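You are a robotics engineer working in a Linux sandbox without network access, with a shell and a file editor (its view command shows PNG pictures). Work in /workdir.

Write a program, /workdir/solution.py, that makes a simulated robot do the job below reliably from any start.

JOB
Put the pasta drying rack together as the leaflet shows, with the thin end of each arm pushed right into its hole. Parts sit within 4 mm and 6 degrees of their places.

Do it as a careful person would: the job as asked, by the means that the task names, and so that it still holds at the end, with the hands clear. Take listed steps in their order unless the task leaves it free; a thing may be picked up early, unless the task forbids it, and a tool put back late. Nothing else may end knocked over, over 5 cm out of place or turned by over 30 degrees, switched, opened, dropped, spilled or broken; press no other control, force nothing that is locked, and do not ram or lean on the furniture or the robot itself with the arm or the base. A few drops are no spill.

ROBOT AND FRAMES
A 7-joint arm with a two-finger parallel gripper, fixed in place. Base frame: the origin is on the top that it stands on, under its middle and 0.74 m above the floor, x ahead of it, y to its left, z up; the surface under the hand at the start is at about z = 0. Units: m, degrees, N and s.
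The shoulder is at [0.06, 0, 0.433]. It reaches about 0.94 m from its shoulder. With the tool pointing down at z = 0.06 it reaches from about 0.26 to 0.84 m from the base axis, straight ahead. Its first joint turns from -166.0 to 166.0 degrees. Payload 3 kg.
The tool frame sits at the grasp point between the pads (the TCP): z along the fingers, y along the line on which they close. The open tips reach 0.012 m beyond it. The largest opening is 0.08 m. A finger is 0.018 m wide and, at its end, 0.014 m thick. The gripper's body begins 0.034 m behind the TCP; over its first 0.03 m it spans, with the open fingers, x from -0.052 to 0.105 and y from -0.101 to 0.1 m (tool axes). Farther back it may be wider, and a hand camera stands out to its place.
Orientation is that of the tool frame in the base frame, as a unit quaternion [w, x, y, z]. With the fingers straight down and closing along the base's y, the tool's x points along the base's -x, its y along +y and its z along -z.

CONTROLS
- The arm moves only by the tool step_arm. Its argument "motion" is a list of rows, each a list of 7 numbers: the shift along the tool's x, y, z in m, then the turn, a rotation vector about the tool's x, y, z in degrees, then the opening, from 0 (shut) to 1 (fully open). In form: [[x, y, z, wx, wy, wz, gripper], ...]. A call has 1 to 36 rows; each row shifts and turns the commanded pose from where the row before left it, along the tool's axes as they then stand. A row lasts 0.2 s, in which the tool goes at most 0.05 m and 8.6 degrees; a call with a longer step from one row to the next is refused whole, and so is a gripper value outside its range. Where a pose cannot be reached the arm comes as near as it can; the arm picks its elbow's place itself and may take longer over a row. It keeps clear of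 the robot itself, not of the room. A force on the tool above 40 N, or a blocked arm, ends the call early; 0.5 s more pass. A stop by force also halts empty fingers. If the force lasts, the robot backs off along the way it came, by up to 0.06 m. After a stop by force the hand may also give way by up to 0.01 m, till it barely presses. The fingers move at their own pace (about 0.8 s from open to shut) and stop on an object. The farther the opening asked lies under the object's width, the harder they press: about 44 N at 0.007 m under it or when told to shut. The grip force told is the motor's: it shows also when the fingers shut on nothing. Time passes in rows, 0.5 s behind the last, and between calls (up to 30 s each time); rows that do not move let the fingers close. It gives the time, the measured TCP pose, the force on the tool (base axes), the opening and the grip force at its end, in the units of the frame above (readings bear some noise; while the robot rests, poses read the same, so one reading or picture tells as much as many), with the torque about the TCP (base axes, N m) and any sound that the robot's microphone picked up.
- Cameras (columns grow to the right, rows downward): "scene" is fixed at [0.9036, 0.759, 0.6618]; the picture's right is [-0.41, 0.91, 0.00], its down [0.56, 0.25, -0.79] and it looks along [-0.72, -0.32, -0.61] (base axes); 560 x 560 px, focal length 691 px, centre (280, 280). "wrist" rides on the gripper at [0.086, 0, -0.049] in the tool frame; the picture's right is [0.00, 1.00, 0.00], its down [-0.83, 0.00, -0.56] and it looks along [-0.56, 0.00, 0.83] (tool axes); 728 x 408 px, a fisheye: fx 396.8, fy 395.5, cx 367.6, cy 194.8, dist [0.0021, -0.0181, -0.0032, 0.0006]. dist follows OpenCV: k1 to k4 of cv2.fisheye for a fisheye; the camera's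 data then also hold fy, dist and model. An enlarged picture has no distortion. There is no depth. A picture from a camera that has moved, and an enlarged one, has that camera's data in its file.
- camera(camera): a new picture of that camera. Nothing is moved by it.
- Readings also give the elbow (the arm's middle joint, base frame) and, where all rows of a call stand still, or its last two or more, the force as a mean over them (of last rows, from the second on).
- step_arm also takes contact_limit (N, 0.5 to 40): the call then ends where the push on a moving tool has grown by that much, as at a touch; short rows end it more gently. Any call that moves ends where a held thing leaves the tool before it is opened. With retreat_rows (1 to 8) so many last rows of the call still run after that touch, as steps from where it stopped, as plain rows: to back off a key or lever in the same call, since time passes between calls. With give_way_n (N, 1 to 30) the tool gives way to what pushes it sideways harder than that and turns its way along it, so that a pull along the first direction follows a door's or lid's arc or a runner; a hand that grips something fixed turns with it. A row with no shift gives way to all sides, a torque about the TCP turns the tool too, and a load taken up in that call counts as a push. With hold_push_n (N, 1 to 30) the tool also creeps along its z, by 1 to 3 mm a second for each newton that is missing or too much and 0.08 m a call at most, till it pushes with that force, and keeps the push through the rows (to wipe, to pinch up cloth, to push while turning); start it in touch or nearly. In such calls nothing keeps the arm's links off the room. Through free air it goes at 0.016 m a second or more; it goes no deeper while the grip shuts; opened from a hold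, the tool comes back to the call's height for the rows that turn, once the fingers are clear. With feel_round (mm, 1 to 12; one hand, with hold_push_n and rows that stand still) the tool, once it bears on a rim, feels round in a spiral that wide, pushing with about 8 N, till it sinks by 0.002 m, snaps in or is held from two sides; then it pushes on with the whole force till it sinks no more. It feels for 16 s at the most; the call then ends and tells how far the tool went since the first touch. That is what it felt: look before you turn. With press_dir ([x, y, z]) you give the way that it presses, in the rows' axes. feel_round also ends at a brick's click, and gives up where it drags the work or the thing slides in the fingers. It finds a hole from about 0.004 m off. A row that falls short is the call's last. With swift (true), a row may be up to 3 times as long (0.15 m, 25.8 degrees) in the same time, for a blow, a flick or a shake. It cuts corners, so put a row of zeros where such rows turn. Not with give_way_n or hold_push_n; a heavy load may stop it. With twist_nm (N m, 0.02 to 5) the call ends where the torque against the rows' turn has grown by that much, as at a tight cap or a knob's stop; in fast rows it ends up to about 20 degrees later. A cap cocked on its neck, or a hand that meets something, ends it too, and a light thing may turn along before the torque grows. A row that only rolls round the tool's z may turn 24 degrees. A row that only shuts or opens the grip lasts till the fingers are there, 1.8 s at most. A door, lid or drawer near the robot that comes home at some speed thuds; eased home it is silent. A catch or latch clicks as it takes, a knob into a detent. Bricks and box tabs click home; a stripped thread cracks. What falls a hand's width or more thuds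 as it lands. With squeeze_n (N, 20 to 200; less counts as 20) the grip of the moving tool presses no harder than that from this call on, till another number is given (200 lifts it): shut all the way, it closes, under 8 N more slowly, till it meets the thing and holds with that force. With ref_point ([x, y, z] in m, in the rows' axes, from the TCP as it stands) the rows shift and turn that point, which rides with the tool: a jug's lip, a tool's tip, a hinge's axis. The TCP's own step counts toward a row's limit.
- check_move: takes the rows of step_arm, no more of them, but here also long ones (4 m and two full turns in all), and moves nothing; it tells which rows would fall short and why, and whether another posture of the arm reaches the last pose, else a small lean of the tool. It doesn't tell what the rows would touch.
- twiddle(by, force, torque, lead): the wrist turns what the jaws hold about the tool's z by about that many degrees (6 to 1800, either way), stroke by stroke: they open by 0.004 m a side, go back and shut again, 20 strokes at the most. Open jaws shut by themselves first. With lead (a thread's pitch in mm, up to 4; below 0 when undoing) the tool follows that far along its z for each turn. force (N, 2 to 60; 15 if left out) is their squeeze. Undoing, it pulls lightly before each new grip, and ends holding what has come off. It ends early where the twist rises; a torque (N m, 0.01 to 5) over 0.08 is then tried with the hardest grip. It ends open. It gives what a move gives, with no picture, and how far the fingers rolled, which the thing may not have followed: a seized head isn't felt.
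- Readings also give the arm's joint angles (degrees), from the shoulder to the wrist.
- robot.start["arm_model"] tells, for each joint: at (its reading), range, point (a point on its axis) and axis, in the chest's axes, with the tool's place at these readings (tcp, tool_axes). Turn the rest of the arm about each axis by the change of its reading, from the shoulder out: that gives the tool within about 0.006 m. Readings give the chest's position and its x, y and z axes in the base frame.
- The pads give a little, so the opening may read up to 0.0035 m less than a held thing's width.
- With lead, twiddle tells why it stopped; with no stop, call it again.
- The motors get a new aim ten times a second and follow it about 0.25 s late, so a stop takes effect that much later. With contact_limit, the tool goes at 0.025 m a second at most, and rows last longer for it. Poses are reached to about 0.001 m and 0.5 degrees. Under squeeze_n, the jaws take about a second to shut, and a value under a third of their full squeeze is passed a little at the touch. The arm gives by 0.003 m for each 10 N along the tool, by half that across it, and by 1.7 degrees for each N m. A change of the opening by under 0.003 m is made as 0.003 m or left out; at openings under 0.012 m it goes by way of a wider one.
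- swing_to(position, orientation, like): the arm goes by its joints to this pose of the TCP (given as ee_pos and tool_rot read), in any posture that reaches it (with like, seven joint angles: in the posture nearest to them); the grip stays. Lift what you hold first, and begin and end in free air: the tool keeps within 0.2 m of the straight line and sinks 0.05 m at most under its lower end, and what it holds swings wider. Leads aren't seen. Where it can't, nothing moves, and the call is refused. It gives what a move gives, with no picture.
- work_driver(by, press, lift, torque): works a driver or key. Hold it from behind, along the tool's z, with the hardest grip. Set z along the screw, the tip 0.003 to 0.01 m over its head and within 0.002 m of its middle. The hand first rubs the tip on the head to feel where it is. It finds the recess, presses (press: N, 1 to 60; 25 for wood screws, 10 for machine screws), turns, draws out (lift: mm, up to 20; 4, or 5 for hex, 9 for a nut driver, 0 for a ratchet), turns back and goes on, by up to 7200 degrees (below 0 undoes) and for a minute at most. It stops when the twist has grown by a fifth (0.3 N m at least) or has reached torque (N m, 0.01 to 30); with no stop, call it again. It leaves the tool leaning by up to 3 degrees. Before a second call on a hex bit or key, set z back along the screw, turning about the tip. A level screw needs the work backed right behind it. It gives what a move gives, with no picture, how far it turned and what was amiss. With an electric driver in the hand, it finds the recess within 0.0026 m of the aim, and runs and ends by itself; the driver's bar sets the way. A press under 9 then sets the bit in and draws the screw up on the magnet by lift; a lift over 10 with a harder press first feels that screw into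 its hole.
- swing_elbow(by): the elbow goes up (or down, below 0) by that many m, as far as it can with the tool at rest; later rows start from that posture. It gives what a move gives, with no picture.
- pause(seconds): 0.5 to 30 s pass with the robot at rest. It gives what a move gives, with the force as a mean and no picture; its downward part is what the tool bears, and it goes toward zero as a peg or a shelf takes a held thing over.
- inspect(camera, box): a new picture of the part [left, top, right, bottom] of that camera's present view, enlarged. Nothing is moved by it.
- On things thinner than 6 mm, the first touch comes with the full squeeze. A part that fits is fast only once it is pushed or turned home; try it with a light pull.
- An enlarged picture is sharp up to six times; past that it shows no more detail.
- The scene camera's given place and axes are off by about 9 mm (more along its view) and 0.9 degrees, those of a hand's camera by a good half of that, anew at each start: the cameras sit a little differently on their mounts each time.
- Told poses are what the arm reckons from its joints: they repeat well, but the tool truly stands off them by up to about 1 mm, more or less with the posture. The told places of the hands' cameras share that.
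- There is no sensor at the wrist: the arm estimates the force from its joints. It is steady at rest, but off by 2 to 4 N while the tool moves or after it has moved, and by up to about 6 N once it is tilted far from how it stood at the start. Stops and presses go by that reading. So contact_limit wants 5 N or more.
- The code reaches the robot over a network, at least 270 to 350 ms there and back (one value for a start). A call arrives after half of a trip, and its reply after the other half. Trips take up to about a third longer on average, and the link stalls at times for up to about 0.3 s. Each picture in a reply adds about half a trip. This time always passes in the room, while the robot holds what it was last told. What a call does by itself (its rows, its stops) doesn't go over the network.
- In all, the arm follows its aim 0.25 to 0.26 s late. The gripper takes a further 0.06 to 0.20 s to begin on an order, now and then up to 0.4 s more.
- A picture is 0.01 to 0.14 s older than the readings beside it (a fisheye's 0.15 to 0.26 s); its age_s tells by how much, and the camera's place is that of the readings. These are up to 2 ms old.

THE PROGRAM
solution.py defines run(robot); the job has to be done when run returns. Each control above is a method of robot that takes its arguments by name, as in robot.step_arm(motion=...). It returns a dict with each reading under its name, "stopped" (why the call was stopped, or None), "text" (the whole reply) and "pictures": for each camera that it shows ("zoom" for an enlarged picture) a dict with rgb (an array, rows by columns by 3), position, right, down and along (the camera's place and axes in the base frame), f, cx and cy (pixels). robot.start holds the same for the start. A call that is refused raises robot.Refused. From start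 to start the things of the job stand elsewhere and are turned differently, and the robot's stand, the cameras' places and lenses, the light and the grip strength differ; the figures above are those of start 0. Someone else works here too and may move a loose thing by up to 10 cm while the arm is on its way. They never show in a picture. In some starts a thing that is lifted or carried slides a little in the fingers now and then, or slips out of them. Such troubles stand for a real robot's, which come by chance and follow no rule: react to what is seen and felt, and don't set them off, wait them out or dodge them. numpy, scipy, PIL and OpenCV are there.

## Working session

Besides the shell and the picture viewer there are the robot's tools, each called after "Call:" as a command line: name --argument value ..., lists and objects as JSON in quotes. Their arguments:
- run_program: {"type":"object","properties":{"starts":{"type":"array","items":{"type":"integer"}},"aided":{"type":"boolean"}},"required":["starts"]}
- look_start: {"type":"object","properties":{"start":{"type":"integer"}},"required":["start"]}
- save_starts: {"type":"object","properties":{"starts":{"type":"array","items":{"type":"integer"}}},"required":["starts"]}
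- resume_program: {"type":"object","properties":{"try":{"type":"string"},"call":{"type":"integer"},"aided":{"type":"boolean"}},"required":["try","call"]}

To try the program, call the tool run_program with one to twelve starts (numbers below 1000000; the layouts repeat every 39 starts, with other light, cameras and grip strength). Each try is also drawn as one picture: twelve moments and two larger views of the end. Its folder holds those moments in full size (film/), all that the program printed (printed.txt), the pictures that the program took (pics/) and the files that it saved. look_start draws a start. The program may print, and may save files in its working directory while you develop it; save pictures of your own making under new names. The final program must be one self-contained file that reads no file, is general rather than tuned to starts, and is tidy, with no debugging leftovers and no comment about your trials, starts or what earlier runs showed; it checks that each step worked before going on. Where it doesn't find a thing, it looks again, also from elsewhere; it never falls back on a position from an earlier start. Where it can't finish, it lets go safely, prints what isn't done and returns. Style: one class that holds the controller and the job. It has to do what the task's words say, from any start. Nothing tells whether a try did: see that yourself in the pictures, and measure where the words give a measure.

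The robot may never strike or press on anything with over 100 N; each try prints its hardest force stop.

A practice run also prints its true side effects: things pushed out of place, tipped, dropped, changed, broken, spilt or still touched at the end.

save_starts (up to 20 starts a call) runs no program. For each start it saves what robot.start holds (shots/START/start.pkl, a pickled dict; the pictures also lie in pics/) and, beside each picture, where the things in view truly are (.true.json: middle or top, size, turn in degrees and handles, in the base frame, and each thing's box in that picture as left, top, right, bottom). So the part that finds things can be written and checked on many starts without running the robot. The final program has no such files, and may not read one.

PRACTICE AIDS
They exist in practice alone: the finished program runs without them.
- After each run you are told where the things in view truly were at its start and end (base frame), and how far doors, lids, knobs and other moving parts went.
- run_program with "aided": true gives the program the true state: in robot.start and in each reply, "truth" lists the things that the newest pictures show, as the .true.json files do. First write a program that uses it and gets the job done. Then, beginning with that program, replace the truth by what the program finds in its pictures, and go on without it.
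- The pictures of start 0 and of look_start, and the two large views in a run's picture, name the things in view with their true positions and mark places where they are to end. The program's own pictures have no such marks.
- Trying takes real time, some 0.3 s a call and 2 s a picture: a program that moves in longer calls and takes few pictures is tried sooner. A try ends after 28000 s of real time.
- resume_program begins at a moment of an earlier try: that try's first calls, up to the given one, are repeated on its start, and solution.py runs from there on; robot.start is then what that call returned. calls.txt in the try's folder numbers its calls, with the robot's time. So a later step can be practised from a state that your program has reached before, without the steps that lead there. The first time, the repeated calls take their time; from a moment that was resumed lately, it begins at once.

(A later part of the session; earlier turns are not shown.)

```bash
cd /workdir; sed -n 1,280p solution.py
```

```text
"""Puts the pasta drying rack together in the leaflet's order.

The post goes into the foot, the head onto the post, then come the four arms
that run square to the foot's sides and last the four diagonal ones.

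Poses are 4 x 4 matrices in the base frame unless they are named otherwise.
Lengths are in m, joint angles in radians and all other angles in degrees.
"""
import contextlib
import functools
import itertools

import cv2
import numpy as np
from scipy.sparse.csgraph import dijkstra
from scipy.spatial.distance import cdist
from scipy.spatial.transform import Rotation

X, Y, Z = np.eye(3)


def unit(v):
    return v / (np.linalg.norm(v, axis=-1, keepdims=True) + 1e-12)


def pose(rotation=np.eye(3), place=(0, 0, 0)):
    result = np.eye(4)
    result[:3, :3], result[:3, 3] = rotation, place
    return result


def shift(*place):
    return pose(place=np.hstack(place))


def turn(axis, degrees):
    return pose(cv2.Rodrigues(np.radians(degrees) * np.asarray(axis, float))[0])


def nudge(six):
    """The pose for a shift and a rotation vector in radians."""
    return pose(cv2.Rodrigues(np.asarray(six[3:], float))[0], six[:3])


def axes(place, x, z):
    """The pose at a place with that z axis, and its x axis as near to x as can be."""
    z = unit(z)
    y = unit(np.cross(z, x))
    return pose(np.column_stack([np.cross(y, z), y, z]), place)


def apply(frame, points):
    return np.asarray(points) @ frame[:3, :3].T + frame[:3, 3]


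def heading(v):
    return np.degrees(np.arctan2(v[1], v[0]))


def gap(a, b):
    """Distance and angle between two poses."""
    angle = Rotation.from_matrix(a[:3, :3].T @ b[:3, :3]).magnitude()
    return np.linalg.norm(a[:3, 3] - b[:3, 3]), np.degrees(angle)


def between(a, b, step, degrees):
    """Evenly spaced poses on the straight way from a to b, without a."""
    distance, angle = gap(a, b)
    count = int(max(1, np.ceil(distance / step - 1e-6), np.ceil(angle / degrees - 1e-6)))
    spin = Rotation.from_matrix(a[:3, :3].T @ b[:3, :3]).as_rotvec()
    return [pose(a[:3, :3] @ cv2.Rodrigues(spin * t)[0], a[:3, 3] + t * (b[:3, 3] - a[:3, 3]))
            for t in np.arange(1, count + 1) / count]


def ramp(value, none, full):
    return np.clip((value - none) / (full - none), 0, 1)


def prism(sides, *levels):
    """Corners of a convex body round z, from (distance of its faces, height) pairs."""
    a = 2 * np.pi * (np.arange(sides) + 0.5) / sides
    ring = np.column_stack([np.cos(a), np.sin(a), 0 * a]) / np.cos(np.pi / sides)
    return np.vstack([radius * ring + height * Z for radius, height in levels])


def block(half, radius, middle=(0, 0, 0)):
    """Corners of a box with rounded edges."""
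    signs = np.array(list(itertools.product((-1, 1), repeat=3)))
    ways = unit(np.array([w for w in itertools.product(range(3), repeat=3) if max(w) == 2], float))
    return (signs[:, None] * (np.array(half) - radius + radius * ways)).reshape(-1, 3) + middle


def rim(x, y, width, weights):
    """Four strips round a rectangle, for a pattern."""
    return [(strip, weights) for strip in ((-x, x, y, y + width), (-x, x, -y - width, -y),
                                           (x, x + width, -y, y), (-x - width, -x, -y, y))]


def balls(radius, first, last=None, count=1):
    """A row of spheres, as x, y, z, radius."""
    return [(*p, radius) for p in np.linspace(first, first if last is None else last, count)]


# The kit. The foot's and the head's frames lie in their undersides, the post's in
# its middle and an arm's in its thin tip; z runs along the post, and toward that tip.
KIT = {'foot': 1, 'post': 1, 'head': 1, 'arm': 8}
BOARD_HALF, BOARD_TOP = (0.33, 0.15), 0.012
TABLE_Y = -0.45, 0.26  # where across the board a part may come to lie
CARRY_Y = -0.28, 0.02  # where across the board it is carried, if there is a way
RAIL_TOP, RAILS_Y = 0.024, (-0.09, 0.0)
FOOT_HALF, FOOT_HEIGHT = 0.088, 0.034
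POST_HALF, POST_REACH, TENON_HALF, TENON = 0.013, 0.114, 0.008, 0.024
HEAD_HALF, HEAD_HEIGHT, HOLE_HEIGHT, HOLE_SLOPE = 0.029, 0.047, 0.0368, 2.0
ARM_RADIUS, ARM_LENGTH, PIN_RADIUS, PIN = 0.005, 0.1695, 0.004, 0.0172

# Each part as convex pieces, for finding its outline in a picture.
SHAPES = {
    'board': [block((*BOARD_HALF, BOARD_TOP / 2), 0.002, Z * BOARD_TOP / 2)],
    'foot': [block((FOOT_HALF, FOOT_HALF, FOOT_HEIGHT / 2), 0.003, Z * FOOT_HEIGHT / 2)],
    'post': [block((POST_HALF, POST_HALF, POST_REACH - TENON), 0.002),
             prism(4, (TENON_HALF - 0.0015, -POST_REACH), (TENON_HALF, 0.0015 - POST_REACH),
                   (TENON_HALF, POST_REACH - 0.0015), (TENON_HALF - 0.0015, POST_REACH))],
    'head': [prism(8, (HEAD_HALF - 0.0015, 0), (HEAD_HALF, 0.0015),
                   (HEAD_HALF, HEAD_HEIGHT - 0.0015), (HEAD_HALF - 0.0015, HEAD_HEIGHT))],
    'arm': [prism(24, (ARM_RADIUS - 0.001, -ARM_LENGTH), (ARM_RADIUS, 0.001 - ARM_LENGTH),
                  (ARM_RADIUS, -PIN)),
            prism(24, (PIN_RADIUS, -PIN), (PIN_RADIUS, -0.0012), (PIN_RADIUS - 0.0012, 0))],
}

# Flat faces within that outline whose rims show from near by.
FACES = {'head': [prism(8, (HEAD_HALF - 0.0015, HEAD_HEIGHT))]}

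# Each part as boxes (frame, half sizes, padding) where it is in the way, and as spheres when held.
BOXES = {
    'foot': [(shift(Z * FOOT_HEIGHT / 2), (FOOT_HALF, FOOT_HALF, FOOT_HEIGHT / 2), 0)],
    'post': [(np.eye(4), (POST_HALF, POST_HALF, POST_REACH), 0)],
    'head': [(shift(Z * HEAD_HEIGHT / 2) @ turn(Z, 45 * k), (HEAD_HALF, 0.012, HEAD_HEIGHT / 2), 0)
             for k in range(4)],
    'arm': [(shift(-Z * ARM_LENGTH / 2), (0, 0, ARM_LENGTH / 2 - 0.003), ARM_RADIUS)],
}
LOADS = {
    'post': balls(0.018, -0.1 * Z, 0.1 * Z, 11),
    'head': balls(0.034, 0.021 * Z, 0.026 * Z, 2),
    'arm': balls(0.006, -0.165 * Z, -0.005 * Z, 21),
    'hanging arm': [ball for angle in range(-100, 11, 10)
                    for ball in balls(0.014, 0 * Z, 0.154 * turn(Y, angle)[:3, 2], 7)],
}
# What stands behind the board, in its frame. The cloth's box holds till the cloth has been seen;
# from then on it counts as a heap, given as (distance in from its outline, height).
LEAFLET_BOX = shift(-0.27, 0.168, 0) @ turn(X, 56) @ shift(0, 0.16, -0.1), (0.3, 0.16, 0.1), 0
WALL_BOX = shift(0, 0.9, 0), (3, 0.5, 3), 0
CLOTH_BOXES = [(shift(0.15, 0.3, 0), (0.16, 0.1, 0.03), 0.02), (shift(0.15, 0.3, 0), (0.11, 0.04, 0.08), 0.035)]
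HEAP = (0.02, 0.02), (0, 0.025), (0.015, 0.05), (0.04, 0.085)

# What each thing looks like from above: rectangles (x from, x to, y from, y to), each with
# what speaks for and against it there, as weights of table, board, pale and dark wood.
PALE, DARK = np.eye(4)[2:]
PATTERNS = {
    'board': [((-0.33, 0.33, -0.15, 0.15), (-1, 1, 0, 0)), ((-0.29, 0.29, -0.13, 0.04), (PALE + DARK) / 2)]
    + rim(0.335, 0.155, 0.035, (0.1, -0.1, 0, 0)),
    'foot': [((-0.085, 0.085, -0.085, 0.085), DARK)] + rim(0.092, 0.092, 0.012, -DARK / 4),
    'post': [((-0.11, 0.11, -0.011, 0.011), PALE)] + rim(0.118, 0.018, 0.012, -PALE / 3),
    'head': [((-0.022, 0.022, -0.022, 0.022), DARK)] + rim(0.035, 0.035, 0.01, -DARK / 4),
    'arm': [((-0.082, 0.082, -0.003, 0.003), PALE)] + rim(0.087, 0.007, 0.005, -PALE / 4),
}
# The height at which each pattern is sought, the size of the cells and the angles to try.
SEARCHES = {'board': (0.012, 0.008, range(0, 360, 3)), 'foot': (0.046, 0.004, range(0, 90, 2)),
            'post': (0.03, 0.003, range(0, 180, 3)), 'head': (0.045, 0.003, range(0, 90, 30)),
            'arm': (0.025, 0.002, range(0, 180, 2))}
# How far a part that was seen lying may be off, along and about its own axes.
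SPREADS = {'board': (0.01, 0.01, 0.0002, 0.02, 0.02, 2), 'foot': (0.01, 0.01, 0.0002, 0.02, 0.02, 3),
           'head': (0.006, 0.006, 0.0003, 0.1, 0.1, 6), 'post': (0.00005, 0.005, 0.005, 3, 0.02, 0.02),
           'arm': (0.00005, 0.005, 0.005, 3, 0.02, 0), 'aslant': (0.004, 0.005, 0.005, 3, 2, 0),
           'in hole': (0.001, 0.001, 0.001, 2, 2, 0)}

# The robot as spheres: the links by the joint that carries them, measured from the
# shoulder with the arm straight up, and the hand in the tool frame.
UPRIGHT = np.radians([0, 0, 0, 0, 0, 180, 0])
LINKS = {
    2: balls(0.065, (0, 0, 0.12), (0, 0, 0.22), 3) + balls(0.06, (0.08, 0.055, 0.316)),
    3: balls(0.06, (0.08, -0.055, 0.316), (0.08, 0, 0.316), 2)
    + balls(0.06, (0.05, -0.03, 0.37), (0, 0, 0.43), 2),
    4: balls(0.058, (0, 0, 0.47), (0, 0.03, 0.53), 3) + balls(0.036, (0, 0.075, 0.56), (0, 0.092, 0.65), 4)
    + balls(0.053, (0, 0.08, 0.7), (0, 0.03, 0.7), 3),
    5: balls(0.053, (0, -0.005, 0.7), (0.088, 0, 0.7), 4) + balls(0.048, (0.088, 0, 0.738), (0.088, 0, 0.67), 3),
}
HAND = (balls(0.046, (0, 0, -0.155), (0, 0, -0.135), 2)
        + balls(0.028, (-0.018, -0.066, -0.133), (0.018, -0.066, -0.133), 2)
        + balls(0.014, (0, 0.06, -0.125), (0, 0.1, -0.12), 3)
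        + balls(0.027, (0, -0.078, -0.092), (0, 0.078, -0.092), 6)
        + balls(0.025, (0, -0.08, -0.068), (0, 0.08, -0.068), 7)
        + balls(0.013, (-0.007, -0.089, -0.049), (-0.007, 0.089, -0.049), 12)
        + balls(0.013, (0.007, -0.089, -0.049), (0.007, 0.089, -0.049), 12)
        + balls(0.021, (-0.04, 0, -0.061), (-0.04, 0, -0.076), 2)
        + balls(0.013, (0.04, 0, -0.092), (0.075, 0, -0.078), 3) + balls(0.022, (0.097, 0, -0.067)))
FINGER = ([(x, y, z, 0.0045) for x in (-0.005, 0.005) for y in (0.004, 0.01) for z in (0.0075, 0, -0.007)]
          + [(x, y, 0.011, 0.001) for x in (-0.008, 0.008) for y in (0.001, 0.013)]
          + balls(0.0105, (0, 0.012, -0.017), (0, 0.016, -0.029), 2))
FINGER_BOXES = [(0.007, 0.002, (0.0095, 0.007, 0.01)), (0.014, -0.022, (0.0105, 0.013, 0.016))]
# The plate that the robot stands on, and the camera mast on its corner.
STAND_BOX = shift(-0.03, 0.04, 0.05), (0.185, 0.2, 0.05), 0
MAST_BOX = shift(-0.165, 0.17, 0.5), (0, 0, 0.5), 0.06
# The first six joints of postures with the hand down and ahead, from which others are sought.
STANCES = [(0, 20, 0, 115, 0, 50), (30, 30, -30, 115, 20, 40), (-30, 30, 30, 115, -20, 40),
           (60, 40, -55, 115, 50, 30), (-60, 40, 55, 115, -50, 30),
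           (45, 25, -10, 160, 60, 0), (-45, 25, 10, 160, -60, 0)]
FULL_OPENING = 0.08
SIGHT = 30  # from the tool's z to the middle of the view that the fingers leave free
MOUNT_SPREAD = (0.006, 0.006, 0.009, 0.6, 0.6, 0.6)

# For each part the opening with which it is approached and its width between the pads.
OPENINGS = {'post': 0.044, 'head': FULL_OPENING, 'arm': 0.022, 'hanging arm': 0.022}
WIDTHS = {'post': 2 * POST_HALF, 'head': 2 * HEAD_HALF, 'arm': 2 * ARM_RADIUS, 'hanging arm': 2 * PIN_RADIUS}
LENGTHS = {'post': 2 * POST_REACH, 'head': 2 * HEAD_HALF, 'arm': ARM_LENGTH}
ROLLS = (0, 10, -10, 25, -25, 45, -45)  # of the hand about an arm that it puts in
ENTRY_SLOPE = 4.0  # a little steeper than the hole, which tips up as the post gives
SAG = 500  # degrees that a free arm hangs for each m that it stands out
SEATED = 0.0015  # the widest gap between the head and the shoulder of an arm that is right in
STRAIGHT = {4: 1.1, 8: 1.7}  # how far an arm may point aside in its play, once so many are in
HEAD_SEEN = 0.8  # how well the head's outline has to lie on edges
# A place and the eight round it, from which a fit is tried.
GRID = np.array([(x, y, 0) for x, y in itertools.product((0, 1, -1), repeat=2)])
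# Where a tenon is tried, one after another, round the place where its socket seems to be.
POKES = 0.0025 * np.array([(0, 0), (1, 0), (-1, 0), (0, 1), (0, -1), (2, 0), (-2, 0),
                           (1, 1), (-1, -1), (1, -1), (-1, 1)])
WARMTH_WEIGHT = 800  # how much a change of hue counts as an edge on the pale table
RELAY_COST = 20  # of laying an arm elsewhere before it can go in
# Where the camera looks, one after another, for the parts: x and y on the board, the
# distance, and the way that the hand faces with the leeway in that.
OUTLOOKS = [(0, -0.01, 0.46, 90, 0), (-0.17, -0.04, 0.33, 0, 0), (0.17, -0.04, 0.33, 0, 0),
            (0, -0.2, 0.4, 90, 180), (-0.3, -0.2, 0.35, 90, 180), (0.3, -0.2, 0.35, 90, 180),
            (0.35, 0.05, 0.35, 90, 180), (-0.35, 0.05, 0.35, 90, 180), (0, 0.08, 0.4, 90, 180)]


def middle_of(kind, place):
    return apply(place, BOXES[kind][0][0][:3, 3])


def shallow(pitch):
    """How far short of an arm's axis the tool stays so that the fingertips just clear what it lies on."""
    return 0.012 + (0.009 * np.sin(np.radians(abs(pitch))) - 0.0043) / np.cos(np.radians(pitch))


def swivel(degrees):
    """How an arm moves, in its own frame, as it turns aside in its hole."""
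    return shift(-Z * PIN / 2) @ turn(X, degrees) @ shift(Z * PIN / 2)


class RackBuilder:
    """Drives the robot through the job."""

    def __init__(self, robot):
        self.robot = robot
        self.setbacks = RuntimeError, robot.Refused
        self.random = np.random.default_rng(0)
        # The robot
        self.held = None  # kind, and pose in the tool frame
        self.read(robot.start)
        self.aim = self.tool.copy()  # the pose last commanded
        self.opening = FULL_OPENING
        self.model_arm(robot.start)
        self.lens = robot.start['pictures']['wrist']
        self.wrist = np.linalg.inv(self.tool) @ self.camera_pose(self.lens)
        self.mount = np.eye(4)  # how the wrist camera truly sits against its given place
        # The table
        self.stale = True  # whether all has to be looked at anew
        self.board = self.bare = self.off_cloth = None
        self.parts = {}  # the poses of the foot, the post and the head
        self.loose_arms = []
        # The rack
        self.fixed = set()  # which of the post and the head are on
        self.filled = set()  # the holes that hold an arm
        self.seating = {}  # for each of them, how far its arm stands out and points aside
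        self.reviewed = 0  # how many arms were in when the rack was last found right
        self.next_hole = None
        # What has been tried
        self.source = self.way_out = None  # where the held part lay, and the tool's pose above that
        self.not_seen, self.failed_grips = [], []
        self.misfits = self.shoves = self.straightened = 0
```

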